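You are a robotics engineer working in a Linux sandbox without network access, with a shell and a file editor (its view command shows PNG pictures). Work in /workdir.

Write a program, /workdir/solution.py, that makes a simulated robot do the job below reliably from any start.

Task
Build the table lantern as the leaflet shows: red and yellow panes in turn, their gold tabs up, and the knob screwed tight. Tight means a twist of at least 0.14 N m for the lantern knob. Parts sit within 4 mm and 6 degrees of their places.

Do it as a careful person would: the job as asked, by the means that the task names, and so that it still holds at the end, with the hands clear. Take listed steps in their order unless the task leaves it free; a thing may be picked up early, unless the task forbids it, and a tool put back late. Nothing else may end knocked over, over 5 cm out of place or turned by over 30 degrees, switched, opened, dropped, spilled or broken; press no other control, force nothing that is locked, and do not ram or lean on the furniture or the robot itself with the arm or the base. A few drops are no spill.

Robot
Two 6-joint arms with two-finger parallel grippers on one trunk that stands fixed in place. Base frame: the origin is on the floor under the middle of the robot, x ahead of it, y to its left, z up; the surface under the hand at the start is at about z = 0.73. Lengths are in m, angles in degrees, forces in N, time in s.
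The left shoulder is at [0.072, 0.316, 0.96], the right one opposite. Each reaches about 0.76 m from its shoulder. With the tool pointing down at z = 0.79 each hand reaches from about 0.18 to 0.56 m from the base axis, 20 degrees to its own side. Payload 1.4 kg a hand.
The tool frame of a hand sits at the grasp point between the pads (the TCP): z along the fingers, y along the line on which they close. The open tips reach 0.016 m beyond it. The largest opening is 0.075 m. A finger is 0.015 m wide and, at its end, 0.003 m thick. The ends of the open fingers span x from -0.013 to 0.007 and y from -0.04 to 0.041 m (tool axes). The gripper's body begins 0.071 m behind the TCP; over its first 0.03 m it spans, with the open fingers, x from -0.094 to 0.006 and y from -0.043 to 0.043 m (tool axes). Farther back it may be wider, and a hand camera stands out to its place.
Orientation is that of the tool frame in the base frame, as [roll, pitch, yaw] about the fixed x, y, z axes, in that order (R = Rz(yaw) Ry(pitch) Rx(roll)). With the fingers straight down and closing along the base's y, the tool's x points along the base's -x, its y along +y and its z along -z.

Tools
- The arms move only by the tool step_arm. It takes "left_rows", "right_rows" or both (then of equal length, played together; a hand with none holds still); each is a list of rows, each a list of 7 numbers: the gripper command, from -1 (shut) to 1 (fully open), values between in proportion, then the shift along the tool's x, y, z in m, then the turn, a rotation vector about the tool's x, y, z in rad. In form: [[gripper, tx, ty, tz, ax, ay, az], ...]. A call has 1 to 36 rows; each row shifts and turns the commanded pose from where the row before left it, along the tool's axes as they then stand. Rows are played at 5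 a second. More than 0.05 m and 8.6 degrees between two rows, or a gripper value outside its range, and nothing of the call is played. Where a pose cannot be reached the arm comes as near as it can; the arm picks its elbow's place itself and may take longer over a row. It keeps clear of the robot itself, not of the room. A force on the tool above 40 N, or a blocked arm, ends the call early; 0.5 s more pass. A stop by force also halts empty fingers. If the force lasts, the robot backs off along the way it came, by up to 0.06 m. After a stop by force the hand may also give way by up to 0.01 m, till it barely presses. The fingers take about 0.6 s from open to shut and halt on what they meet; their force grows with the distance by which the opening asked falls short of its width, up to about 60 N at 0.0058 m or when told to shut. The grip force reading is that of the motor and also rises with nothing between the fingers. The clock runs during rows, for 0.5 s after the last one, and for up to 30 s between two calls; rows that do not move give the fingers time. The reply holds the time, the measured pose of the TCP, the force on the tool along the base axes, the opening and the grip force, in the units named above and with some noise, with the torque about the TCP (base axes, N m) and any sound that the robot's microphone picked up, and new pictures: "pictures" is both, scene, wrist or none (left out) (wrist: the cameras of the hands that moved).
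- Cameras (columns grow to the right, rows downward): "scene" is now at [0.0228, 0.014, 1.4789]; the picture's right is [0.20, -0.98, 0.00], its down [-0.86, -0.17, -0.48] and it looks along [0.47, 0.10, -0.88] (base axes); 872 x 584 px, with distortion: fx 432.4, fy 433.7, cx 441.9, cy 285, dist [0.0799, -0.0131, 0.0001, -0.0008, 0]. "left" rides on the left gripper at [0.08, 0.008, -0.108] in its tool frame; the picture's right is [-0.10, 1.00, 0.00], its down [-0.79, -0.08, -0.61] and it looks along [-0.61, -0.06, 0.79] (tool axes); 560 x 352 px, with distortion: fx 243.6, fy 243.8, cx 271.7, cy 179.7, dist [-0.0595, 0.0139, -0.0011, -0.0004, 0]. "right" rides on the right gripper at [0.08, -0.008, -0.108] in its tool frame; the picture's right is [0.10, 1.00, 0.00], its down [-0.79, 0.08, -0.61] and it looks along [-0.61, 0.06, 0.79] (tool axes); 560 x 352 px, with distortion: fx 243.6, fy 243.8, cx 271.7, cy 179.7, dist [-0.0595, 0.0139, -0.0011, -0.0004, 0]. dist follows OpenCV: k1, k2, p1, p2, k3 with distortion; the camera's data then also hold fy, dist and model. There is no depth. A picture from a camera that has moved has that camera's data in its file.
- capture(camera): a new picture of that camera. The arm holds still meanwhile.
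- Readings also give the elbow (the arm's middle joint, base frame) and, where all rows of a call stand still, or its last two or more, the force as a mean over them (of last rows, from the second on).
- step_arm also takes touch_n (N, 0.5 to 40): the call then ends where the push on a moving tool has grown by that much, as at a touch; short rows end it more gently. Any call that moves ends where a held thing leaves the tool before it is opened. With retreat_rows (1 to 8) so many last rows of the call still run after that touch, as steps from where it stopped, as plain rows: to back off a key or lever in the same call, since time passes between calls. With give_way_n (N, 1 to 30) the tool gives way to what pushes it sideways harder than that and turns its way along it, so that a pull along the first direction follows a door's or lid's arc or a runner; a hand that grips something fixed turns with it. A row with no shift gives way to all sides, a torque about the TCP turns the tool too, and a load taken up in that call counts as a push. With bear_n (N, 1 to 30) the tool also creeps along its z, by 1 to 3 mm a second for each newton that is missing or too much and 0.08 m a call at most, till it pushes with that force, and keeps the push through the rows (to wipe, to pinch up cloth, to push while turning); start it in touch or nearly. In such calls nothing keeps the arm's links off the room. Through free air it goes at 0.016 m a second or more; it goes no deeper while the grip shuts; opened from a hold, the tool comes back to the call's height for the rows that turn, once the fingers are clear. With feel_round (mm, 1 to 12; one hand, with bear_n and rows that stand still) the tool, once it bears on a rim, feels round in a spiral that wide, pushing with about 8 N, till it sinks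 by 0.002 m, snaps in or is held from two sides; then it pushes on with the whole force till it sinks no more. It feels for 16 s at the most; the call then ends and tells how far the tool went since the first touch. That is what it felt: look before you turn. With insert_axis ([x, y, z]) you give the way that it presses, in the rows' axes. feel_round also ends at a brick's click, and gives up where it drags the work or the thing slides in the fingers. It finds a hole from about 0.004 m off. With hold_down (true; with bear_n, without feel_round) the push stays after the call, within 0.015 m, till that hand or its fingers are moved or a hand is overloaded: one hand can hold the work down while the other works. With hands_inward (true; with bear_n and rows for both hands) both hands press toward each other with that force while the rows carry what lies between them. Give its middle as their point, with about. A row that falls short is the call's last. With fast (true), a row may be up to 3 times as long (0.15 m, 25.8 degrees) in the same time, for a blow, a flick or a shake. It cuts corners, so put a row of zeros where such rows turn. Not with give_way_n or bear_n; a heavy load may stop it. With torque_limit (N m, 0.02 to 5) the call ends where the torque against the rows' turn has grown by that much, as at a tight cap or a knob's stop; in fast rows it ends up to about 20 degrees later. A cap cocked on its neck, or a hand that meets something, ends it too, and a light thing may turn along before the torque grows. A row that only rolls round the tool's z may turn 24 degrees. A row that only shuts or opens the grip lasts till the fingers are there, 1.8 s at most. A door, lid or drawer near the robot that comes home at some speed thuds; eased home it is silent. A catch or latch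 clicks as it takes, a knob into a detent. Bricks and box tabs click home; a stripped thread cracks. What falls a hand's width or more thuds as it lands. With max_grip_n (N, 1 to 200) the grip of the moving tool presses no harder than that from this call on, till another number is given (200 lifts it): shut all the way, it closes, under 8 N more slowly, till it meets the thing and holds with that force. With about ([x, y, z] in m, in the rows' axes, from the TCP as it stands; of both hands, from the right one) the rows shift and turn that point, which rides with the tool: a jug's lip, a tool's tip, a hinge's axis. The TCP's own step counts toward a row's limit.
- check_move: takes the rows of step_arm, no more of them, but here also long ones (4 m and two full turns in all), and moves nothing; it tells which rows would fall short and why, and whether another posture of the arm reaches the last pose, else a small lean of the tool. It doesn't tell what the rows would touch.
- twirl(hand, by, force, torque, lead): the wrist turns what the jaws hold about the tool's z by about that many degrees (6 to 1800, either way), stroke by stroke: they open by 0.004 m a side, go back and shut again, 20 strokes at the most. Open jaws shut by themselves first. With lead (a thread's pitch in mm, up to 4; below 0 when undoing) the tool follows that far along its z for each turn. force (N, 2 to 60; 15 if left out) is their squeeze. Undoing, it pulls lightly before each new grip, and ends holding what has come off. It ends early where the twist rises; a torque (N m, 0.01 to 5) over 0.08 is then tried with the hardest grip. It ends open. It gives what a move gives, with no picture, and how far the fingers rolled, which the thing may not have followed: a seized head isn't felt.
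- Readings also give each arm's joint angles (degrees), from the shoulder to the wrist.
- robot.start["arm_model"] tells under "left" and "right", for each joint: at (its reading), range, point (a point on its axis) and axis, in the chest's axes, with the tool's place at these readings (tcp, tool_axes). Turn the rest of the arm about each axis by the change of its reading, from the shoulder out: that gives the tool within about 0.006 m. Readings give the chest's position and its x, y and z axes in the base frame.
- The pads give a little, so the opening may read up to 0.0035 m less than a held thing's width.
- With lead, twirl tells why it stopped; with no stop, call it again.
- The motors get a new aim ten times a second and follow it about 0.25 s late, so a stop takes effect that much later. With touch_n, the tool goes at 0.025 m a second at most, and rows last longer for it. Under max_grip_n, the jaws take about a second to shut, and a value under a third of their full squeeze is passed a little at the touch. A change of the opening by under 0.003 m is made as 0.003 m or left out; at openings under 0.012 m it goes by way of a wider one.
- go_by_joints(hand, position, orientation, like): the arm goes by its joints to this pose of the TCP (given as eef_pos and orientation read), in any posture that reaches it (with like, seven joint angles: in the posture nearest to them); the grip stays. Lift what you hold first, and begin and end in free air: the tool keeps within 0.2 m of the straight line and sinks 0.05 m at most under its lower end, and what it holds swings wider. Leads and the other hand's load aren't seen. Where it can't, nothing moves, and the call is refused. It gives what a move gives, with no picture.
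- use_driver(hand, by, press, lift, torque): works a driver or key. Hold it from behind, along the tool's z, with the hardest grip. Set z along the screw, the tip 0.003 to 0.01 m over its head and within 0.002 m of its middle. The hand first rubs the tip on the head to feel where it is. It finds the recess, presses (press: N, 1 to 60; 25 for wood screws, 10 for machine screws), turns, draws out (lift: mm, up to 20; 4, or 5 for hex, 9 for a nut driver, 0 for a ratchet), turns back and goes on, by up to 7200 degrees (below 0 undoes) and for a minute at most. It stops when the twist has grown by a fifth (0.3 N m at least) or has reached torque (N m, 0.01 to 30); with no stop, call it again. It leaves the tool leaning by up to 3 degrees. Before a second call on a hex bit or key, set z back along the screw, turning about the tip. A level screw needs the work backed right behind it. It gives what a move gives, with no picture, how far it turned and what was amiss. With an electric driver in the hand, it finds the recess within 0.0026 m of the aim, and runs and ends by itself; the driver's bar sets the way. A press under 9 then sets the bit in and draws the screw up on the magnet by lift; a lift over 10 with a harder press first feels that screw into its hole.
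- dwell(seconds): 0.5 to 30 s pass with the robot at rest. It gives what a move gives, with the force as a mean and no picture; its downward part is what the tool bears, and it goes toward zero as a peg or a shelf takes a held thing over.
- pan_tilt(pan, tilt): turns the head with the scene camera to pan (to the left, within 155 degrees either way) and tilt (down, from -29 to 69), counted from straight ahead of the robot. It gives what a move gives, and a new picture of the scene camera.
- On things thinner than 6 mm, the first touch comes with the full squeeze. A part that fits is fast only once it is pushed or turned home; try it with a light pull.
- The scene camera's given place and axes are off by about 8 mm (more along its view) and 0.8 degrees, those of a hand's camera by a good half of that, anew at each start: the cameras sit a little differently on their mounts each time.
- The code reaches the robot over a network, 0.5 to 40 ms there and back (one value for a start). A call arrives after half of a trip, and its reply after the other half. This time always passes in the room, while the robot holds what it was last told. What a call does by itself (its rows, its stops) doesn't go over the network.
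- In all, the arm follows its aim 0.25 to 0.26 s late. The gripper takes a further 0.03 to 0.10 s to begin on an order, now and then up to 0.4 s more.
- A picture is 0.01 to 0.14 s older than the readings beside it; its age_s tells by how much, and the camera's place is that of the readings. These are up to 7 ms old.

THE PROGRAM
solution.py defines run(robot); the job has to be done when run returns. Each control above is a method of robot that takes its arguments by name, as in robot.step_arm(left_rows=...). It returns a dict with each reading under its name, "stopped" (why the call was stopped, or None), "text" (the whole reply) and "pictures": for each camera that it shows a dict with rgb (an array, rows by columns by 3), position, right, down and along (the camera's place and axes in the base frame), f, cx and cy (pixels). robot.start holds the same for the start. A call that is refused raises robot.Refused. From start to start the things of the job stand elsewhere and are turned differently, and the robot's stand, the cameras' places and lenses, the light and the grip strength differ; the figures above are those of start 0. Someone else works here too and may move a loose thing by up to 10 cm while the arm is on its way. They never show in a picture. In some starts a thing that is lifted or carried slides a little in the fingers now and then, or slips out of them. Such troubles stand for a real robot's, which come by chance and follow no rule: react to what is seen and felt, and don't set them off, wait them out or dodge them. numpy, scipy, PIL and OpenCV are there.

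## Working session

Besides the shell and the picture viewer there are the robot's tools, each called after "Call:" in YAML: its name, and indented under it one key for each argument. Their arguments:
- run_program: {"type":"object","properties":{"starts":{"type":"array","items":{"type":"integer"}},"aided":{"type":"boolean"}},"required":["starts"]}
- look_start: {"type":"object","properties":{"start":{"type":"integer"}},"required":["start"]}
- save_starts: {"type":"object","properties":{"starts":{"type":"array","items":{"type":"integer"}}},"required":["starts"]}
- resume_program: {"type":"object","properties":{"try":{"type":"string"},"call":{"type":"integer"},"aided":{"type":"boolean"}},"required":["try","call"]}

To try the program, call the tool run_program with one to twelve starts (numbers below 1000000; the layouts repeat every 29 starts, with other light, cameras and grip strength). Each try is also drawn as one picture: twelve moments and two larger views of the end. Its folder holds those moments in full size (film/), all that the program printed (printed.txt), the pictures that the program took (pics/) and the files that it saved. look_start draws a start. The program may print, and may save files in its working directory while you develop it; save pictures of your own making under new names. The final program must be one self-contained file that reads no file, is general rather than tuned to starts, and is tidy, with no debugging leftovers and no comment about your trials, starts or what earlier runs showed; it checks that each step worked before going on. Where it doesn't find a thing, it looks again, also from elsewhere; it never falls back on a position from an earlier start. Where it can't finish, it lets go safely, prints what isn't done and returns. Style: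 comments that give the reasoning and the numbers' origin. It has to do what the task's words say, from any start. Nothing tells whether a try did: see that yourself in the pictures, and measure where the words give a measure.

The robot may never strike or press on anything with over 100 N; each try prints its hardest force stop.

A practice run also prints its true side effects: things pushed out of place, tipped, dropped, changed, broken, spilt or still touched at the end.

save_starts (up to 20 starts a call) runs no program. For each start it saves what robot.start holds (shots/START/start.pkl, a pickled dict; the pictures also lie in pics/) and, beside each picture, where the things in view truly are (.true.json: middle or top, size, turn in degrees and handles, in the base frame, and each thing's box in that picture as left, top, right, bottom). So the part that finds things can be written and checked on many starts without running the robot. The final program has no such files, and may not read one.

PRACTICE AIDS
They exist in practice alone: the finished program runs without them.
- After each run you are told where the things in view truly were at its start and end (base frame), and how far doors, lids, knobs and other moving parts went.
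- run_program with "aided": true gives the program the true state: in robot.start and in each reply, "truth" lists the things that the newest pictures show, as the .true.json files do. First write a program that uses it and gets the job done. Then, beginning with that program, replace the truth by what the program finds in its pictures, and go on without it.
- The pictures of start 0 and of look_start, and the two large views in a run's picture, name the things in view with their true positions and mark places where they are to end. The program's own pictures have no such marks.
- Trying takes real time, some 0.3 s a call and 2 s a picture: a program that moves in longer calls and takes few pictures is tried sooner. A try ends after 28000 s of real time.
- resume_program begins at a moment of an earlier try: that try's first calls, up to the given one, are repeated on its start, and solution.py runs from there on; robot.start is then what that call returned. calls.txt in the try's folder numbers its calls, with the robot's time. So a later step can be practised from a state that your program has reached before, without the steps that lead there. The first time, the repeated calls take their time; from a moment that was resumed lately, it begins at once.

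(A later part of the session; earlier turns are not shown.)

View /workdir/view/ov.png

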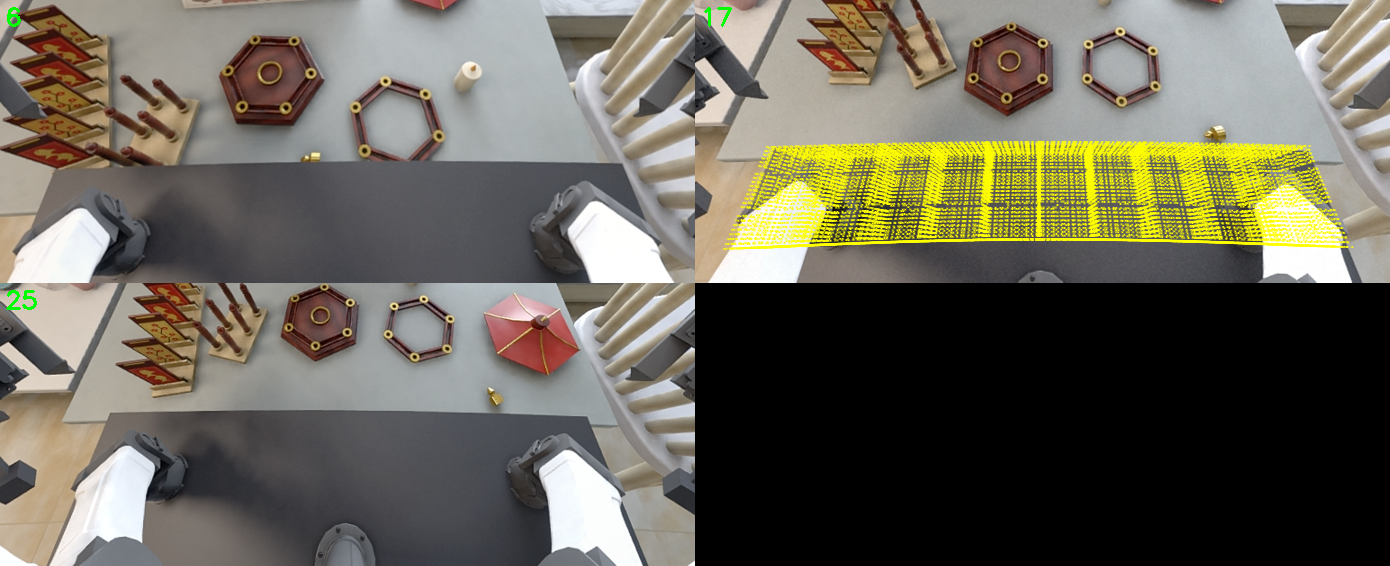

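```bash
cd /workdir; wc -l src/*; cat build.sh
```

```text
   104 src/a_head.py
   131 src/b_shape.py
   198 src/c_parts.py
   187 src/d_view.py
    72 src/e_a_kin.py
    80 src/e_parts_how.py
   176 src/f_belief.py
   114 src/g_arm.py
   258 src/h_eyes.py
   275 src/i_moves.py
   245 src/j_hands.py
   339 src/k_job.py
  2179 total
#!/bin/sh
# build.sh            -> final solution.py ; build.sh EXP -> with dev hooks and dev/EXP.py
cd /workdir
if [ -z "$1" ]; then cat src/*.py > solution.py; else cat src/*.py dev/hooks.py $(for e in "$@"; do echo dev/$e.py; done) > solution.py; fi
python3 -c "import ast;ast.parse(open('solution.py').read())" && wc -l solution.py
```

```bash
cd /workdir; cat src/a_head* src/b_shape* src/c_parts*
```

```text
import itertools
from collections import namedtuple
from functools import lru_cache

import cv2
import numpy as np
from scipy.spatial import ConvexHull, cKDTree
from scipy.spatial.transform import Rotation

MM = 0.001
DEG = np.pi / 180
EYE = np.eye(4)
X, Y, Z = np.eye(3)


# ---------------------------------------------------------------- rigid motions

def rot(vector):
    """Rotation matrix of a rotation vector (Rodrigues)."""
    return cv2.Rodrigues(np.asarray(vector, float))[0]


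def rotvec(matrix):
    return Rotation.from_matrix(matrix[:3, :3]).as_rotvec()


def pose(place=(0, 0, 0), turn=None):
    """4 x 4 pose from a place and a rotation (matrix or rotation vector)."""
    T = np.eye(4)
    T[:3, 3] = place
    if turn is not None:
        T[:3, :3] = turn if np.ndim(turn) == 2 else rot(turn)
    return T


def inv(T):
    return pose(-T[:3, :3].T @ T[:3, 3], T[:3, :3].T)


def apply(T, points):
    return np.asarray(points) @ T[:3, :3].T + T[:3, 3]


def nudge(T, step):
    """T shifted and turned by a small step given in its own axes."""
    return T @ pose(step[:3], step[3:])


def step_between(A, B):
    """The step, in A's axes, that nudges A to B."""
    D = inv(A) @ B
    return np.r_[D[:3, 3], rotvec(D)]


def adjoint(T):
    """Takes a small step in T's axes to the same motion in the outer axes."""
    R = T[:3, :3]
    return np.block([[R, np.cross(T[:3, 3], R.T).T], [0 * R, R]])


def spread(shift, turn):
    """Standard deviations of a pose from mm and degrees (one number or three each)."""
    return np.r_[np.ones(3) * shift * MM, np.ones(3) * turn * DEG]


def doubt(shift, turn, at=EYE):
    """Covariance of a pose that is off by so many mm and degrees in the frame `at`."""
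    root = adjoint(at) * spread(shift, turn)
    return root @ root.T


def raised(T, height):
    return pose(height * Z) @ T


def spins(count):
    return np.array([pose(turn=2 * np.pi * k / count * Z) for k in range(count)])


def gap_between(A, B):
    """Shift and turn, in the outer axes, that take pose A to pose B."""
    return np.r_[B[:3, 3] - A[:3, 3], rotvec(B[:3, :3] @ A[:3, :3].T)]


def unit(v):
    return v / np.linalg.norm(v, axis=-1, keepdims=True)


def heading(angle):
    return np.array([np.cos(angle), np.sin(angle), 0.0])


def yaw_of(T):
    return np.arctan2(T[1, 0], T[0, 0])


def tilt_of(T):
    return np.arccos(np.clip(T[2, 2], -1, 1))


def wrap(angle, period=2 * np.pi):
    return (angle + period / 2) % period - period / 2


# ---------------------------------------------------------------- shapes

class Shape:
    """A rigid thing: the edges that show in a picture, and convex solids that hide and collide."""

    SPACING = 2.5 * MM      # between edge points: 2 to 4 pixels in a hand camera

    def __init__(self):
        self.points = np.zeros((0, 3))
        self.tangents = np.zeros((0, 3))
        self.faces = np.zeros((0, 3))       # for a marking, the normal of the face that it is on
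        self.lathes = []
        self.planes = np.zeros((0, 4))
        self.first_plane = []
        self.solids = []
        self.corners = np.zeros((0, 3))
        self.skin = np.zeros((0, 3))

    def add_edges(self, points, tangents, at, face=0 * Z):
        self.points = np.vstack([self.points, apply(at, points)])
        self.tangents = np.vstack([self.tangents, tangents @ at[:3, :3].T])
        self.faces = np.vstack([self.faces, np.tile(at[:3, :3] @ face, (len(points), 1))])

    def line(self, a, b, at=EYE, face=0 * Z):
        a, b = np.asarray(a, float), np.asarray(b, float)
        count = max(1, int(np.linalg.norm(b - a) / self.SPACING))
        share = (np.arange(count)[:, None] + 0.5) / count
        self.add_edges(a + share * (b - a), np.tile(unit(b - a), (count, 1)), at, face)

    def loop(self, corners, at=EYE, face=0 * Z):
        for a, b in zip(corners, np.roll(corners, -1, axis=0)):
            self.line(a, b, at, face)

    def circle(self, radius, z, at=EYE):
        angle = np.linspace(0, 2 * np.pi, max(12, int(2 * np.pi * radius / self.SPACING)), endpoint=False)
        c, s = np.cos(angle), np.sin(angle)
        self.add_edges(np.c_[radius * c, radius * s, z + 0 * c], np.c_[-s, c, 0 * c], at)

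    def solid(self, corners, at=EYE):
        corners = apply(at, corners)
        hull = ConvexHull(corners)
        planes = np.unique(hull.equations.round(6), axis=0)
        self.first_plane.append(len(self.planes))
        self.planes = np.vstack([self.planes, planes])
        self.solids.append(corners)
        self.corners = np.vstack(self.solids)
        # Points all over the surface, one to a cell of 6 mm, stand for the solid as an obstacle.
        shares = np.array([(i, j, 24 - i - j) for i in range(25) for j in range(25 - i)]) / 24
        points = np.vstack([corners, *(shares @ corners[hull.simplices])])
        self.skin = np.vstack([self.skin, points[np.unique(points // (6 * MM), axis=0, return_index=True)[1]]])

    def prism(self, outline, z0, z1, at=EYE, edges=True):
        low, high = (np.c_[outline, np.full(len(outline), z)] for z in (z0, z1))
        self.solid(np.vstack([low, high]), at)
        if edges:
            self.loop(low, at)
            self.loop(high, at)
            for a, b in zip(low, high):
                self.line(a, b, at)

    def lathe(self, profile, at=EYE, solid=True):
        """A convex turned body from (radius, z) pairs; its outline depends on the view."""
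        if solid:
            self.solid(np.vstack([np.c_[polygon(r, 10), np.full(10, z)] for r, z in profile]), at)
        for (r0, z0), (r1, z1) in zip(profile, profile[1:]):
            count = max(1, int(np.hypot(r1 - r0, z1 - z0) / self.SPACING))
            share = (np.arange(count) + 0.5) / count
            self.lathes.append((at, r0 + share * (r1 - r0), z0 + share * (z1 - z0), (r1 - r0) / (z1 - z0)))

    def edges(self, eye):
        """All edge points and their tangents as seen from a place in the shape's own frame."""
        # At a grazing view, markings crowd so that they would be mistaken for the face's own edges.
        plain = (unit(eye - self.points) * self.faces).sum(axis=1) >= 0.3 * np.linalg.norm(self.faces, axis=1)
        points, tangents = [self.points[plain]], [self.tangents[plain]]
        for at, r, z, slope in self.lathes:
            e = apply(inv(at), eye)
            # On the outline the surface normal (cos a, sin a, -slope) is square to the line of sight.
            cosine = (r + slope * (e[2] - z)) / max(np.hypot(e[0], e[1]), 1e-6)
            ok = np.abs(cosine) < 1
            for side in (-1, 1):
                a = np.arctan2(e[1], e[0]) + side * np.arccos(cosine[ok])
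                c, s = np.cos(a), np.sin(a)
                points.append(apply(at, np.c_[r[ok] * c, r[ok] * s, z[ok]]))
                tangents.append(unit(np.c_[slope * c, slope * s, 1 + 0 * c]) @ at[:3, :3].T)
        return np.vstack(points), np.vstack(tangents)

    def hides(self, points, eye, grow):
        """Which of the lines from the points to the eye pass through the shape, grown by so much."""
        if not self.first_plane:
            return np.zeros(len(points), bool)
        normals, offsets = self.planes[:, :3], self.planes[:, 3] - grow
        start = (points @ normals.T + offsets).astype(np.float32)
        change = (normals @ eye + offsets).astype(np.float32) - start
        crossing = -start / np.where(np.abs(change) < 1e-9, 1e-9, change)
        enter = np.maximum.reduceat(np.where(change < 0, crossing, 0), self.first_plane, axis=1)
        leave = np.minimum.reduceat(np.where(change >= 0, crossing, 1), self.first_plane, axis=1)
        return (np.maximum(enter, 0) < np.minimum(leave, 1)).any(axis=1)

    def distance(self, points):
        """A lower bound of each point's distance from the shape; below 0 inside it."""
        heights = points @ self.planes[:, :3].T + self.planes[:, 3]
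        return np.maximum.reduceat(heights, self.first_plane, axis=1).min(axis=1)


class Group:
    """Several shapes, as (shape, pose) pairs, that are matched to a picture as one."""

    def __init__(self, members):
        self.members = members
        self.skin = np.vstack([apply(T, shape.skin) for shape, T in members])

    def edges(self, eye):
        each = [(T, *shape.edges(apply(inv(T), eye))) for shape, T in self.members]
        return np.vstack([apply(T, points) for T, points, _ in each]), np.vstack([along @ T[:3, :3].T for T, _, along in each])

    def hides(self, points, eye, grow):
        hidden = np.zeros(len(points), bool)
        for shape, T in self.members:
            hidden[~hidden] = shape.hides(apply(inv(T), points[~hidden]), apply(inv(T), eye), grow)
        return hidden


def polygon(radius, count=6):
    angle = np.arange(count) * 2 * np.pi / count
    return radius * np.c_[np.cos(angle), np.sin(angle)]


def rectangle(length, width):
    return np.array([[1, 1], [-1, 1], [-1, -1], [1, -1]]) * [length / 2, width / 2]




# ---------------------------------------------------------------- the parts
# Sizes are in mm, measured in calibrated pictures. Each part's frame has z up from its bottom;
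# the hexagons have a corner on x.

TABLE, JAW_SPAN = 0.73, 0.075
TABLE_SIZE = np.array([0.7, 1.19])
SOCKETS = [pose(85 * MM * heading(k * 60 * DEG)) for k in range(6)]
# A slot's y points outward, as a pane's does, and its x along the side.
SLOTS = [pose(73.6 * MM * heading((k * 60 + 30) * DEG), (k - 1) * 60 * DEG * Z) for k in range(6)]
COLLARS = [pose(np.array([55 * i, 27 * j, 20]) * MM) for i in (-1, 0, 1) for j in (-1, 1)]
BAYS = [pose(np.array([0, 50 * i - 125, 14]) * MM) for i in range(6)]
FLOOR, POST, PEG, CROWN, PANE = np.array([26.5, 141, 13, 12, 153]) * MM


def mm(*values):
    return np.array(values, float) * MM


def add_rails(shape, profile, edges):
    """The pair of rails on each side of a hexagon, from (distance to the slot's middle, z) pairs."""
    for at in SLOTS:
        for side in (-1, 1):
            shape.solid(mm(*[(x, side * y, z) for y, z in profile for x in (-35, 35)]), at)
            for y, z in edges:
                shape.line(mm(-31, side * y, z), mm(31, side * y, z), at)


def foot_shape():
    shape = Shape()
    shape.prism(polygon(112 * MM), 2.3 * MM, 11.8 * MM)
    shape.prism(polygon(106.1 * MM), 16.5 * MM, 26.2 * MM)
    for radius, top, at in [(24.7, 38, EYE)] + [(11.1, 40, at) for at in SOCKETS]:
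        shape.lathe(mm((radius, 26.2), (radius, top)), at)
        shape.circle(radius * MM, top * MM, at)
    add_rails(shape, [(3, 26.2), (3, 35.3), (5.8, 37.3), (8.3, 37.3), (8.3, 26.2)], [(5.8, 37.3), (8.3, 37.3), (8.3, 26.2)])
    return shape


def crown_shape():
    shape = Shape()
    for at in SOCKETS:
        shape.lathe(mm((11.1, 0), (11.1, 11.7)), at)
        for radius, z in mm((11.1, 0), (11.1, 11.7), (5.1, 11.7)):
            shape.circle(radius, z, at)
    add_rails(shape, [(3.2, 0), (3.2, 9.7), (5, 11.7), (11, 11.7), (11, 0)], [(3.2, 0), (5, 11.7), (11, 11.7), (11, 0)])
    return shape


def candle_shape():
    shape = Shape()
    shape.lathe(mm((17.7, 0), (18.8, 2), (18.8, 68), (17.7, 70)))
    shape.circle(18.3 * MM, 0.7 * MM)
    shape.circle(18.3 * MM, 69.5 * MM)
    shape.lathe(mm((2, 74), (5, 81), (1, 94)))
    return shape


def post_shape():
    shape = Shape()
    for radius, low, high in [(4.5, 1, 13), (7.5, 13, 22), (7.5, 42, 99), (7.5, 119, 128), (4.5, 128, 140)]:
        shape.lathe(mm((radius, low), (radius, high)))
    for radius, z in mm((3.8, 0), (7.5, 13), (7.5, 128), (3.8, 141)):
        shape.circle(radius, z)
    shape.prism(polygon(6.5 * MM, 8), 13 * MM, 128 * MM, edges=False)
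    return shape


def stand_shape():
    shape = Shape()
    shape.prism(rectangle(150 * MM, 95 * MM), 0, 17 * MM)
    for at in COLLARS:
        shape.lathe(mm((10.7, -3), (10.7, 14)), at)
        shape.circle(10.7 * MM, 14 * MM, at)
    return shape


def pane_shape():
    shape = Shape()
    shape.prism(rectangle(59.6 * MM, 5 * MM), 0, PANE)
    for y in (-2.5, 2.5):
        shape.loop(mm((-26.3, y, 14.5), (26.3, y, 14.5), (26.3, y, 124.5), (-26.3, y, 124.5)), face=np.sign(y) * Y)
        for z in (144.3, 150.7):
            shape.line(mm(-16, y, z), mm(16, y, z), face=np.sign(y) * Y)
    return shape


def ground_shape():
    """The rim of a pane's picture, where only the ground colour shows."""
    shape = Shape()
    shape.prism(rectangle(59.6 * MM, 5 * MM), 0, PANE, edges=False)
    for y in (-2.5, 2.5):
        shape.loop(mm((-22, y, 20), (22, y, 20), (22, y, 119), (-22, y, 119)), face=np.sign(y) * Y)
    return shape


def rack_shape():
    shape = Shape()
    shape.prism(rectangle(84 * MM, 284 * MM), 0, 12.4 * MM)
    for at in BAYS:
        for y in (-5, 5):
            shape.prism(rectangle(73 * MM, 4 * MM), 0, 23 * MM, at @ pose(mm(0, y, 0)))
    return shape


def roof_shape(whole=True):
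    """Not whole: only the boss and its stud count in a picture."""
    shape = Shape()
    for radius, low, high in mm((70.3, 0, 8.2), (79, 8.2, 23.3), (108, 23.3, 27.1)):
        shape.prism(polygon(radius), low, high, edges=whole)
    ridge = mm((107.2, 27.2), (73.6, 34.1), (44.4, 45.7), (17.7, 64.3))
    for (r0, z0), (r1, z1) in zip(ridge, ridge[1:]):
        shape.solid(np.vstack([np.c_[polygon(r), np.full(6, z - MM)] for r, z in ((r0, z0), (r1, z1))]))
        for corner in spins(6) if whole else []:
            rod = corner @ pose([r0, 0, z0], np.arctan2(r1 - r0, z1 - z0) * Y)
            shape.lathe([(1.8 * MM, 0), (1.8 * MM, np.hypot(r1 - r0, z1 - z0))], rod, solid=False)
    shape.lathe(mm((14.7, 64.5), (14.7, 86.5)))
    shape.circle(14.7 * MM, 64.5 * MM)
    shape.circle(14.7 * MM, 86.5 * MM)
    shape.lathe(mm((2.7, 86.5), (2.7, 97), (1.7, 99)))
    return shape


def knob_shape():
    shape = Shape()
    shape.lathe(mm((14, 0), (14, 16), (5.7, 21.4)))
    shape.lathe(mm((5.7, 21.4), (8.3, 27.2), (2.6, 36.5)))
    for radius, z in mm((14, 0), (14, 16), (2.6, 36.5)):
        shape.circle(radius, z)
    return shape


def leaflet_shape():
    """An A3 board that leans back, with the edges of its title and of the hexagon printed on it."""
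    shape, board = Shape(), pose(turn=31 * DEG * Y)
    shape.loop(mm((0, 212, 0), (0, -212, 0), (0, -212, 301), (0, 212, 301)), board)
    shape.loop(np.c_[np.zeros(6), polygon(55 * MM) + mm(-142, 63)], board)
    for z in (277, 294):
        shape.line(mm(0, 198, z), mm(0, -34, z), board)
    for y, z in itertools.product(np.arange(-159, 160, 106), (50, 150, 251)):
        shape.prism(rectangle(6 * MM, 106 * MM), -50 * MM, 50 * MM, board @ pose(mm(3.5, y, z)), edges=False)
    return shape


def table_shape():
    """The far edge and the two sides; the near edge may lie under the robot's platform."""
    shape, corners = Shape(), np.c_[rectangle(*TABLE_SIZE), np.zeros(4)]
    for a, b in ((1, 0), (0, 3), (3, 2)):
        shape.line(corners[a], corners[b])
    return shape


@lru_cache(maxsize=None)
def jaw_shape(gap):
    """Fingers and gripper body in the tool's frame, at an opening in mm."""
    shape = Shape()
    for side in (-1, 1):
        def corners(*points):
            return mm(*[(x, side * (gap / 2 + y), z) for x, y, z in points])

        # Cross-sections: z, the far edge's x, the pad's y, the back's y. The near face is at x = 6.
        sections = [(15, -7, -0.6, 2.9), (-12.3, -31, 0.9, 7.3), (-50, -66, 3, 23.1), (-66, -80, 4, 27)]
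        for pair in zip(sections, sections[1:]):
            shape.solid(corners(*[(x, y, z) for z, far, pad, back in pair for x in (6, far) for y in (pad, back)]))
        lines = [((6, 2.85, 12.8), (6, 7.3, -12.3)), ((6, 7.3, -12.3), (6, 23.1, -50))]
        if gap > 30:
            lines += [((-6.8, -0.58, 12.8), (-47, 2.1, -30)), ((6, -0.58, 12.8), (6, 3, -50))]
        for line in lines:
            shape.line(*corners(*line))
    shape.solid(mm(*[(x, y, z) for x in (-94, 7) for y in (-52, 52) for z in (-65, -100)]))
    return shape


def wrist_shape():
    """The gripper's motor and the hand camera on its stalk, in the tool's frame."""
    shape = Shape()
    shape.prism(polygon(40 * MM, 8), -200 * MM, -100 * MM, pose(mm(-44, 0, 0)), edges=False)
    shape.prism(rectangle(34 * MM, 48 * MM), -28 * MM, 3 * MM, pose(mm(80, 0, -108), -37.6 * DEG * Y), edges=False)
    shape.solid(mm(*[(x, y, z) for x in (-10, 85) for y in (-15, 15) for z in (-115, -145)]))
    return shape


def link_shape(length, near, far):
    """A link along z; it stands out by `near` on the inside of the arm's bend and by `far` outside."""
    shape = Shape()
    shape.solid(mm(*[(x, y, z) for x in (near, -far) for y in (-38, 38) for z in (-35, length + 35)]))
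    return shape


def trunk_shape():
    """The robot's own platform and the pole of its head, in the room's frame."""
    shape = Shape()
    for y in np.arange(-387, 388, 86):
        shape.prism(rectangle(130 * MM, 86 * MM), 0.77, 0.872, pose(mm(100, y, 0)), edges=False)
    for z in np.arange(0.87, 1.5, 0.1):
        shape.prism(polygon(36 * MM, 8), z, z + 0.1, pose(mm(-55, 0, 0)), edges=False)
    return shape
```

```bash
cd /workdir; cat src/d_view* src/e_a_kin* src/e_parts_how*
```

```text
# ---------------------------------------------------------------- pictures

class View:
    """One picture, with its lens and the edge maps that shapes are matched against."""

    BINS = 8                # edge directions told apart in the coarse search

    def __init__(self, picture):
        self.rgb = picture['rgb'].astype(np.float32) / 255
        self.height, self.width = self.rgb.shape[:2]
        self.focal = np.array([picture['f'], picture.get('fy', picture['f'])])
        self.centre = np.array([picture['cx'], picture['cy']])
        self.dist = np.asarray(picture.get('dist', np.zeros(5)), float)
        axes = np.c_[picture['right'], picture['down'], picture['along']]
        self.read = pose(picture['position'], Rotation.from_matrix(axes).as_matrix())
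        # Edges are located in the picture as it is, but their strength counts against the
        # brightness around them, so that dark wood in shadow weighs like a lit table.
        self.smooth = cv2.GaussianBlur(self.rgb, (0, 0), 0.6)
        self.level = np.sqrt(cv2.GaussianBlur(self.rgb.max(axis=2), (0, 0), 2.0) + 0.05)
        self.maps = {}

    def project(self, points):
        """Pixels of points given in the camera's frame."""
        x, y = np.moveaxis(points[..., :2] / np.maximum(points[..., 2:], 0.01), -1, 0)
        k1, k2, p1, p2, k3 = self.dist
        r2 = np.minimum(x * x + y * y, 3.0)     # the lens formula holds only inside the picture
        radial = 1 + r2 * (k1 + r2 * (k2 + r2 * k3))
        u = x * radial + 2 * p1 * x * y + p2 * (r2 + 2 * x * x)
        v = y * radial + 2 * p2 * x * y + p1 * (r2 + 2 * y * y)
        return np.stack([u, v], axis=-1) * self.focal + self.centre

    def rays(self, pixels):
        """Lines of sight (z = 1) of pixels."""
        matrix = np.array([[self.focal[0], 0, self.centre[0]], [0, self.focal[1], self.centre[1]], [0, 0, 1]])
        flat = cv2.undistortPoints(np.asarray(pixels, float).reshape(-1, 1, 2), matrix, self.dist)[:, 0]
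        return np.c_[flat, np.ones(len(flat))]

    def inside(self, pixels, margin=3):
        return ((pixels > margin) & (pixels < [self.width - 1 - margin, self.height - 1 - margin])).all(axis=-1)

    @staticmethod
    def sample(image, pixels):
        """Image values at a table (rows x columns x 2) of pixels."""
        return cv2.remap(image, pixels.astype(np.float32), None, cv2.INTER_LINEAR, borderMode=cv2.BORDER_REPLICATE)

    def warm(self, table):
        """Where the picture is redder or yellower than the grey table (these pixels), as every part is."""
        red, _, blue = cv2.split(cv2.GaussianBlur(self.rgb, (0, 0), 1.2))
        warmth = (red - blue) / (red + blue + 0.05)
        local = cv2.morphologyEx(warmth, cv2.MORPH_TOPHAT, np.ones((171, 171), np.uint8))
        return (local > 0.05) & (warmth > np.median(warmth[self.index(table)]) + 0.03)

    def depths(self, hiders):
        """How far off the known shapes are in the pixels that they take up, with a rim of two; 9 m elsewhere."""
        depth = np.full((self.height, self.width), 9, np.float32)
        solids = [apply(T, corners) for shape, T, _ in hiders for corners in shape.solids]
        for seen in sorted(solids, key=lambda seen: -seen[:, 2].mean()):
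            if seen[:, 2].min() > 0.02:
                cv2.fillConvexPoly(depth, cv2.convexHull(np.rint(self.project(seen)).astype(np.int32)), seen[:, 2].mean())
        depth[[0, -1]] = depth[:, [0, -1]] = 0
        return cv2.erode(depth, np.ones((5, 5), np.uint8))

    def index(self, pixels):
        """Row and column of the nearest pixels inside the picture."""
        return (np.clip(pixels[..., 1] + 0.5, 0, self.height - 1).astype(int),
                np.clip(pixels[..., 0] + 0.5, 0, self.width - 1).astype(int))

    def edge_map(self, reach):
        """For each direction, how well an edge runs within about `reach` pixels of each pixel."""
        if reach not in self.maps:
            gx, gy = (cv2.Sobel(self.smooth, cv2.CV_32F, *order, scale=1 / 8) for order in ((1, 0), (0, 1)))
            xx, xy, yy = ((a * b).sum(axis=2) / self.level ** 2 for a, b in ((gx, gx), (gx, gy), (gy, gy)))
            layers = []
            for angle in np.arange(self.BINS) * np.pi / self.BINS:
                c, s = np.cos(angle), np.sin(angle)
                across = np.maximum(c * c * xx + 2 * c * s * xy + s * s * yy, 0)
                layer = (across / (xx + yy + 1e-6)) ** 3 * across / (across + 0.08 ** 2)
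                if reach > 1:
                    disc = cv2.getStructuringElement(cv2.MORPH_ELLIPSE, (reach | 1, reach | 1))
                    layer = cv2.dilate(layer.astype(np.float32), disc)
                layer = cv2.GaussianBlur(layer.astype(np.float32), (0, 0), 0.6 * reach)
                # Clutter has edges everywhere; taking off part of the local mean keeps it from attracting.
                layer -= 0.5 * cv2.GaussianBlur(layer, (0, 0), 2 * reach + 3)
                layer[[0, -1]] = layer[:, [0, -1]] = 0
                layers.append(layer)
            self.maps[reach] = np.array(layers)
        return self.maps[reach]

    def edge_score(self, pixels, normals, reach):
        """Edge-map values at the pixels, for edges with these normals."""
        layer = np.rint(np.arctan2(normals[..., 1], normals[..., 0]) * self.BINS / np.pi).astype(int) % self.BINS
        return self.edge_map(reach)[(layer, *self.index(pixels))]

    def nearest_edges(self, pixels, normals, reach):
        """Along each normal: the distance to the likeliest edge, its weight (0: none) and its way to the light."""
        step = 0.5
        steps = np.arange(-reach - 1.5, reach + 1.51, step)
        along = normals[:, ::-1] * [1, -1]
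        line = pixels[:, None] + steps[None, :, None] * normals[:, None]
        profile = sum(self.sample(self.smooth, line + t * along[:, None]) for t in (-1, 0, 1)) / 3
        change = profile[:, 2:] - profile[:, :-2]
        slope = np.linalg.norm(change, axis=2) / self.sample(self.level, pixels[:, None])
        before, middle, after = slope[:, :-2], slope[:, 1:-1], slope[:, 2:]
        steps = steps[2:-2]
        merit = middle * ((middle >= before) & (middle > after)) * np.exp(-0.5 * (steps / (0.6 * reach)) ** 2)
        best = (np.arange(len(pixels)), merit.argmax(axis=1))
        bend = np.minimum(before[best] - 2 * middle[best] + after[best], -1e-9)
        distance = steps[best[1]] + step * np.clip(0.5 * (before[best] - after[best]) / bend, -0.5, 0.5)
        # Grain alone gives slopes up to about 0.02.
        weight = np.clip((middle[best] - 0.02) / 0.08, 0, 1) * (merit[best] > 0)
        return distance, weight, unit(change[:, 1:-1][best] + 1e-9).sum(axis=1) / np.sqrt(3)


def visible_edges(view, shape, T, hiders):
    """The edge points of a shape at T (camera frame) that show: points, tangents in its own frame.

    hiders lists (shape, pose in the camera frame, margin) of all else that may be in the way.
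    """
    eye = inv(T)[:3, 3]
    points, tangents = shape.edges(eye)
    seen = apply(T, points)
    keep = (seen[:, 2] > 0.03) & view.inside(view.project(seen))
    points, tangents = points[keep], tangents[keep]
    for other, place, margin in [(shape, T, -0.3 * MM)] + hiders:
        back = inv(place)
        keep = ~other.hides(apply(back @ T, points), back[:3, 3], margin)
        points, tangents = points[keep], tangents[keep]
    return points, tangents


def edge_pixels(view, T, points, tangents):
    """Pixels, picture normals and foreshortening (pixels per edge point) of edge points."""
    pixels = view.project(apply(T, points))
    along = view.project(apply(T, points + 0.1 * Shape.SPACING * tangents)) - pixels
    length = np.linalg.norm(along, axis=1) + 1e-9
    return pixels, along[:, ::-1] * [1, -1] / length[:, None], 10 * length


class Search:
    """What a picture leaves unexplained: the warm pixels that no known thing takes up."""

    def __init__(self, view, camera, places, hiders):
        self.view, self.camera, self.places = view, camera, places
        self.depths = view.depths(hiders)
        self.covered = self.depths < 9
        table = view.project(apply(inv(camera), places))
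        bare = table[~self.covered[view.index(table)]]
        self.fresh = ~self.covered & (view.warm(bare) if len(bare) > 100 else False)

    def fills(self, points):
        """The share of points (camera frame, ... x n x 3) that are not on bare table; 0 unless some explain fresh pixels."""
        where = self.view.index(self.view.project(points))
        return (self.fresh | self.covered)[where].mean(axis=-1) * (self.fresh[where].mean(axis=-1) > 0.15)

    def poses(self, shape, rests):
        """Tries a shape in each rest pose at each place; returns the best few distinct poses in the room."""
        random, back, view = np.random.default_rng(0), inv(self.camera), self.view
        shifts = (self.places @ back[:3, :3].T).astype(np.float32)
        skin, outlines, found = random.choice(shape.skin, 32), {}, []
        reach = 3 if self.camera[2, 3] > TABLE + 0.5 else 5       # about half the places' spacing, in pixels
        for rest in rests:
            T, kept = back @ rest, np.arange(len(shifts))
            for count in (6, 32):
                filled = self.fills(apply(T, skin[:count]).astype(np.float32) + shifts[kept, None])
                kept, filled = kept[filled > 0.65], filled[filled > 0.65]
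            # Which edges show changes little within some 15 degrees of view.
            eyes = (self.camera[:3, 3] - self.places[kept] - rest[:3, 3]) @ rest[:3, :3]
            sides = np.rint(4 * unit(eyes))
            for key in np.unique(sides, axis=0):
                same = (sides == key).all(axis=1)
                if tuple(key) not in outlines:
                    points, tangents = shape.edges(eyes[same][0])
                    shown = random.permutation(len(points))[:600]
                    shown = shown[~shape.hides(points[shown], eyes[same][0], -0.3 * MM)][:150]
                    outlines[tuple(key)] = points[shown], points[shown] + MM * tangents[shown]
                seen, ahead = (apply(T, points).astype(np.float32) + shifts[kept[same], None] for points in outlines[tuple(key)])
                pixels = view.project(seen)
                shows = seen[..., 2] < self.depths[view.index(pixels)]
                scores = view.edge_score(pixels, (view.project(ahead) - pixels)[..., ::-1] * [1, -1], reach) * shows
                scores = scores.mean(axis=1) / np.sqrt(shows.mean(axis=1) + 0.01) + 0.1 * filled[same]
                found += [(score, place, rest) for score, place in zip(scores, self.places[kept[same]])]
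        best, apart = [], max(12 * MM, 0.1 * np.ptp(skin, axis=0).max())
        for _, place, rest in sorted(found, key=lambda entry: -entry[0])[:600]:
            T = pose(place) @ rest
            if len(best) < 8 and all(np.abs(apply(T, skin) - apply(other, skin)).max() > apart for other in best):
                best.append(T)
        return best


# ---------------------------------------------------------------- kinematics

class Linkage:
    """One arm in closed form. Joints: swing, shoulder, elbow, wrist pitch, wrist yaw, roll.

    The three middle joints bend in one upright plane and are counted from straight up;
    the lengths and ranges are those of robot.start['arm_model'].
    """

    SHOULDER, UPPER, FORE, CRANK, WRIST = 0.02, 0.264, 0.245, 0.06, 0.074
    TCP = np.array([0.044, 0, 0.166])       # from the wrist's centre, in the tool's axes
    LOW = np.array([-140, -88, 14, -88, -88, -118]) * DEG       # the elbow is stretched at 14
    HIGH = np.array([140, 118, 175, 88, 88, 118]) * DEG

    def __init__(self, start, side):
        points = np.array(start['arm_model'][side]['point']) + start['chest position']
        self.base = np.array([*points[0, :2], points[1, 2]])

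    def frames(self, q):
        """Tool pose, and a point on and the axis of each joint, for joint angles (... x 6)."""
        swing, shoulder, elbow, pitch, yaw, roll = np.moveaxis(q, -1, 0)
        out = np.stack([np.cos(swing), np.sin(swing), 0 * swing], axis=-1)
        across = np.cross(Z, out)

        def leaning(angle):
            return np.sin(angle)[..., None] * out + np.cos(angle)[..., None] * Z

        bend = shoulder + elbow + pitch
        points = [self.base + 0 * out, self.base + self.SHOULDER * out]
        points.append(points[-1] + self.UPPER * leaning(shoulder))
        points.append(points[-1] + self.FORE * leaning(shoulder + elbow) + self.CRANK * leaning(shoulder + elbow - np.pi / 2))
        points += 2 * [points[-1] + self.WRIST * leaning(bend)]
        hinge = leaning(bend + np.pi / 2)
        z = np.cos(yaw)[..., None] * leaning(bend) - np.sin(yaw)[..., None] * across
        x = np.cos(roll)[..., None] * hinge + np.sin(roll)[..., None] * np.cross(z, hinge)
        T = np.zeros(q.shape[:-1] + (4, 4))
        T[..., :3, :3] = np.stack([x, np.cross(z, x), z], axis=-1)
        T[..., :3, 3] = points[-1] + T[..., :3, :3] @ self.TCP
        T[..., 3, 3] = 1
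        return T, np.stack(points, axis=-2), np.stack([Z + 0 * out, across, across, across, hinge, z], axis=-2)

    def tool(self, q):
        return self.frames(q)[0]

    def joints(self, T):
        """Joint angles for tool poses (... x 4 x 4); out of reach, the elbow comes out below its range."""
        centre = T[..., :3, 3] - T[..., :3, :3] @ self.TCP - self.base
        swing = np.arctan2(centre[..., 1], centre[..., 0])
        c, s = np.cos(swing)[..., None], np.sin(swing)[..., None]
        out, across = c * T[..., 0, :3] + s * T[..., 1, :3], c * T[..., 1, :3] - s * T[..., 0, :3]
        bend = np.arctan2(out[..., 2], T[..., 2, 2]) % (2 * np.pi)
        reach = np.hypot(centre[..., 0], centre[..., 1]) - self.SHOULDER - self.WRIST * np.sin(bend)
        rise = centre[..., 2] - self.WRIST * np.cos(bend)
        fore = np.hypot(self.FORE, self.CRANK)
        cosine = (reach ** 2 + rise ** 2 - self.UPPER ** 2 - fore ** 2) / (2 * self.UPPER * fore)
        knee = np.arccos(np.clip(cosine, -1, 1)) - np.maximum(cosine - 1, 0)
        shoulder = np.arctan2(reach, rise) - np.arctan2(fore * np.sin(knee), self.UPPER + fore * np.cos(knee))
        elbow = knee + np.arctan2(self.CRANK, self.FORE)
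        return np.stack([swing, shoulder, elbow, bend - shoulder - elbow,
                         -np.arcsin(np.clip(across[..., 2], -1, 1)), np.arctan2(across[..., 0], across[..., 1])], axis=-1)

    def room(self, q):
        """The least angle left to the end of any joint's range; the elbow's stretch counts a third."""
        low = (q - self.LOW) * [1, 1, 1 / 3, 1, 1, 1]
        return np.minimum(low, self.HIGH - q).min(axis=-1)


def grasp(place, facing, pitch):
    """Tool pose at a place: the fingers point down, then swing up by pitch toward the heading `facing`."""
    return pose(place, rot(facing * Z) @ rot((np.pi - pitch) * Y))


# ---------------------------------------------------------------- how each part is held and fitted

PAD = pose(mm(0, 0, 8))     # the middle of the pads' ends, where they touch first
AROUND = range(0, 360, 15)

# holds: tool poses in the part's frame; width and opening of the jaws in m; squeeze in N;
# tilt: the tool's lean from upright, in degrees, that serves best; flat: the pads lie on flat faces.
Grip = namedtuple('Grip', 'holds width opening squeeze tilt flat', defaults=[False])

# entry: the part's height over its seat at the first touch; rest: the height at which it is let go;
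# points: the places on it that must meet their counterparts, to within `tolerance`;
# play: how loosely it sits, in mm and degrees.
Joint = namedtuple('Joint', 'entry rest points tolerance play')

# period: the turn in degrees after which it looks the same (0: any); rests: how it can lie on the table;
# share: how much of its outline a picture must show; weight in N; rise: the lift that frees it;
# grips and side_grips: for when it is upright and when it lies on its side.
Kind = namedtuple('Kind', 'shape period rests share weight rise grips side_grips joint',
                  defaults=(0.5, 0, 0, (), (), None))


def grasps(place, facings, pitches, at=EYE):
    """Tool poses, in a part's frame, that have the pads at a place; angles in degrees."""
    return np.array([at @ grasp(place, f * DEG, p * DEG) @ inv(PAD) for p in pitches for f in facings])


def side_grasps(place, facing=180):
    """Holds on a lying part from above, with the hand either way round, leaning toward the part's top."""
    pitches = np.arange(45, 91, 5)
    return np.vstack([grasps(place, [facing], pitches), grasps(place, [facing + 180], -pitches)])


def lying(height, middle, up=X):
    """A part on its side, with the axis `up` upward and its middle over the origin."""
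    turn = np.array([Z, np.cross(up, Z), up])
    return pose(height * MM * Z, turn) @ pose(-middle * MM * Z)


TIP = np.zeros((1, 3))
KINDS = {
    'foot': Kind(foot_shape(), 60, [EYE], 0.5, 8.0, 25 * MM,
                 [Grip(grasps(mm(0, 0, 37), AROUND, (5, 15, 25, 35)), 49.4 * MM, 62 * MM, 60, 10)]),
    'roof': Kind(roof_shape(), 60, [EYE], 0.4, 2.5, 50 * MM,
                 [Grip(grasps(mm(0, 0, 79), AROUND, range(5, 61, 5)), 30 * MM, 50 * MM, 60, 25)], (),
                 Joint(14 * MM, 0, np.c_[polygon(70 * MM), np.zeros(6)], 1.2 * MM, ([1, 1, .5], [.3, .3, 1.5]))),
    # The crown is held across the two rails of one side.
    'crown': Kind(crown_shape(), 60, [EYE], 0.5, 0.8, 50 * MM,
                  [Grip(np.vstack([grasps(mm(0, 0, 10.5), (0, 180), range(0, 41, 10), at) for at in SLOTS]),
                        22 * MM, 45 * MM, 60, 20, True)], (),
                  Joint(13 * MM, 0, np.array(SOCKETS)[:, :3, 3], 1.2 * MM, ([1, 1, .5], [.3, .3, .5]))),
    'rack': Kind(rack_shape(), 180, [EYE], 0.45),
    'stand': Kind(stand_shape(), 180, [EYE], 0.45),
    'leaflet': Kind(leaflet_shape(), 90, [EYE], 0.4),
    'post': Kind(post_shape(), 0, [lying(7.5, 70.5)], 0.4, 0.3, 40 * MM,
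                 [Grip(grasps(mm(0, 0, 92), AROUND, range(15, 46, 5)), 16 * MM, 32 * MM, 60, 25)],
                 [Grip(side_grasps(mm(3.5, 0, 80)), 16 * MM, 36 * MM, 60, 20)],
                 Joint(13.5 * MM, 0, TIP, 0.7 * MM, ([.4, .4, .5], [.5, .5, 0]))),
    # A pane is held at its tab, by the faces or by the edges, and let go before the fingers meet the crown.
    'pane': Kind(pane_shape(), 360, [lying(2.5, 76.5, Y)], 0.5, 0.3, 35 * MM,
                 [Grip(grasps(mm(0, 0, 147), (0, 180), range(-10, 51, 5)), 5 * MM, 22 * MM, 40, 20, True),
                  Grip(grasps(mm(0, 0, 147), (90, 270), range(20, 51, 5)), 60 * MM, 72 * MM, 20, 25)],
                 [Grip(side_grasps(mm(0, 7.5, 140), 270), 60 * MM, 75 * MM, 30, 20)],
                 Joint(140 * MM, 5 * MM, mm((-30, 0, 0), (30, 0, 0)), 0.7 * MM, ([.7, .5, .5], [.3, .3, .5]))),
    'candle': Kind(candle_shape(), 0, [EYE, lying(19, 35)], 0.4, 0.6, 50 * MM,
                   [Grip(grasps(mm(0, 0, 55), AROUND, range(5, 51, 5)), 38 * MM, 55 * MM, 20, 25)],
                   [Grip(side_grasps(mm(0, 0, 50)), 38 * MM, 58 * MM, 30, 20)],
                   Joint(12 * MM, 0, TIP, 0.6 * MM, ([.7, .7, .5], [.3, .3, 0]))),
    # The knob slides 7 mm onto the stud before the thread takes.
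    'knob': Kind(knob_shape(), 0, [lying(14, 18), EYE], 0.5, 0.3, 40 * MM,
                 [Grip(grasps(mm(0, 0, 11.5), AROUND, range(20, 46, 5)), 28 * MM, 50 * MM, 30, 35)],
                 [Grip(side_grasps(mm(0, 0, 11)), 28 * MM, 50 * MM, 30, 20)],
                 Joint(7 * MM, 0, TIP, 0.4 * MM, ([.5, .5, 1], [1, 1, 0]))),
}


def flat(T):
    """The upright pose on the table below T, with the same heading."""
    return pose([*T[:2, 3], TABLE], yaw_of(T) * Z)
```

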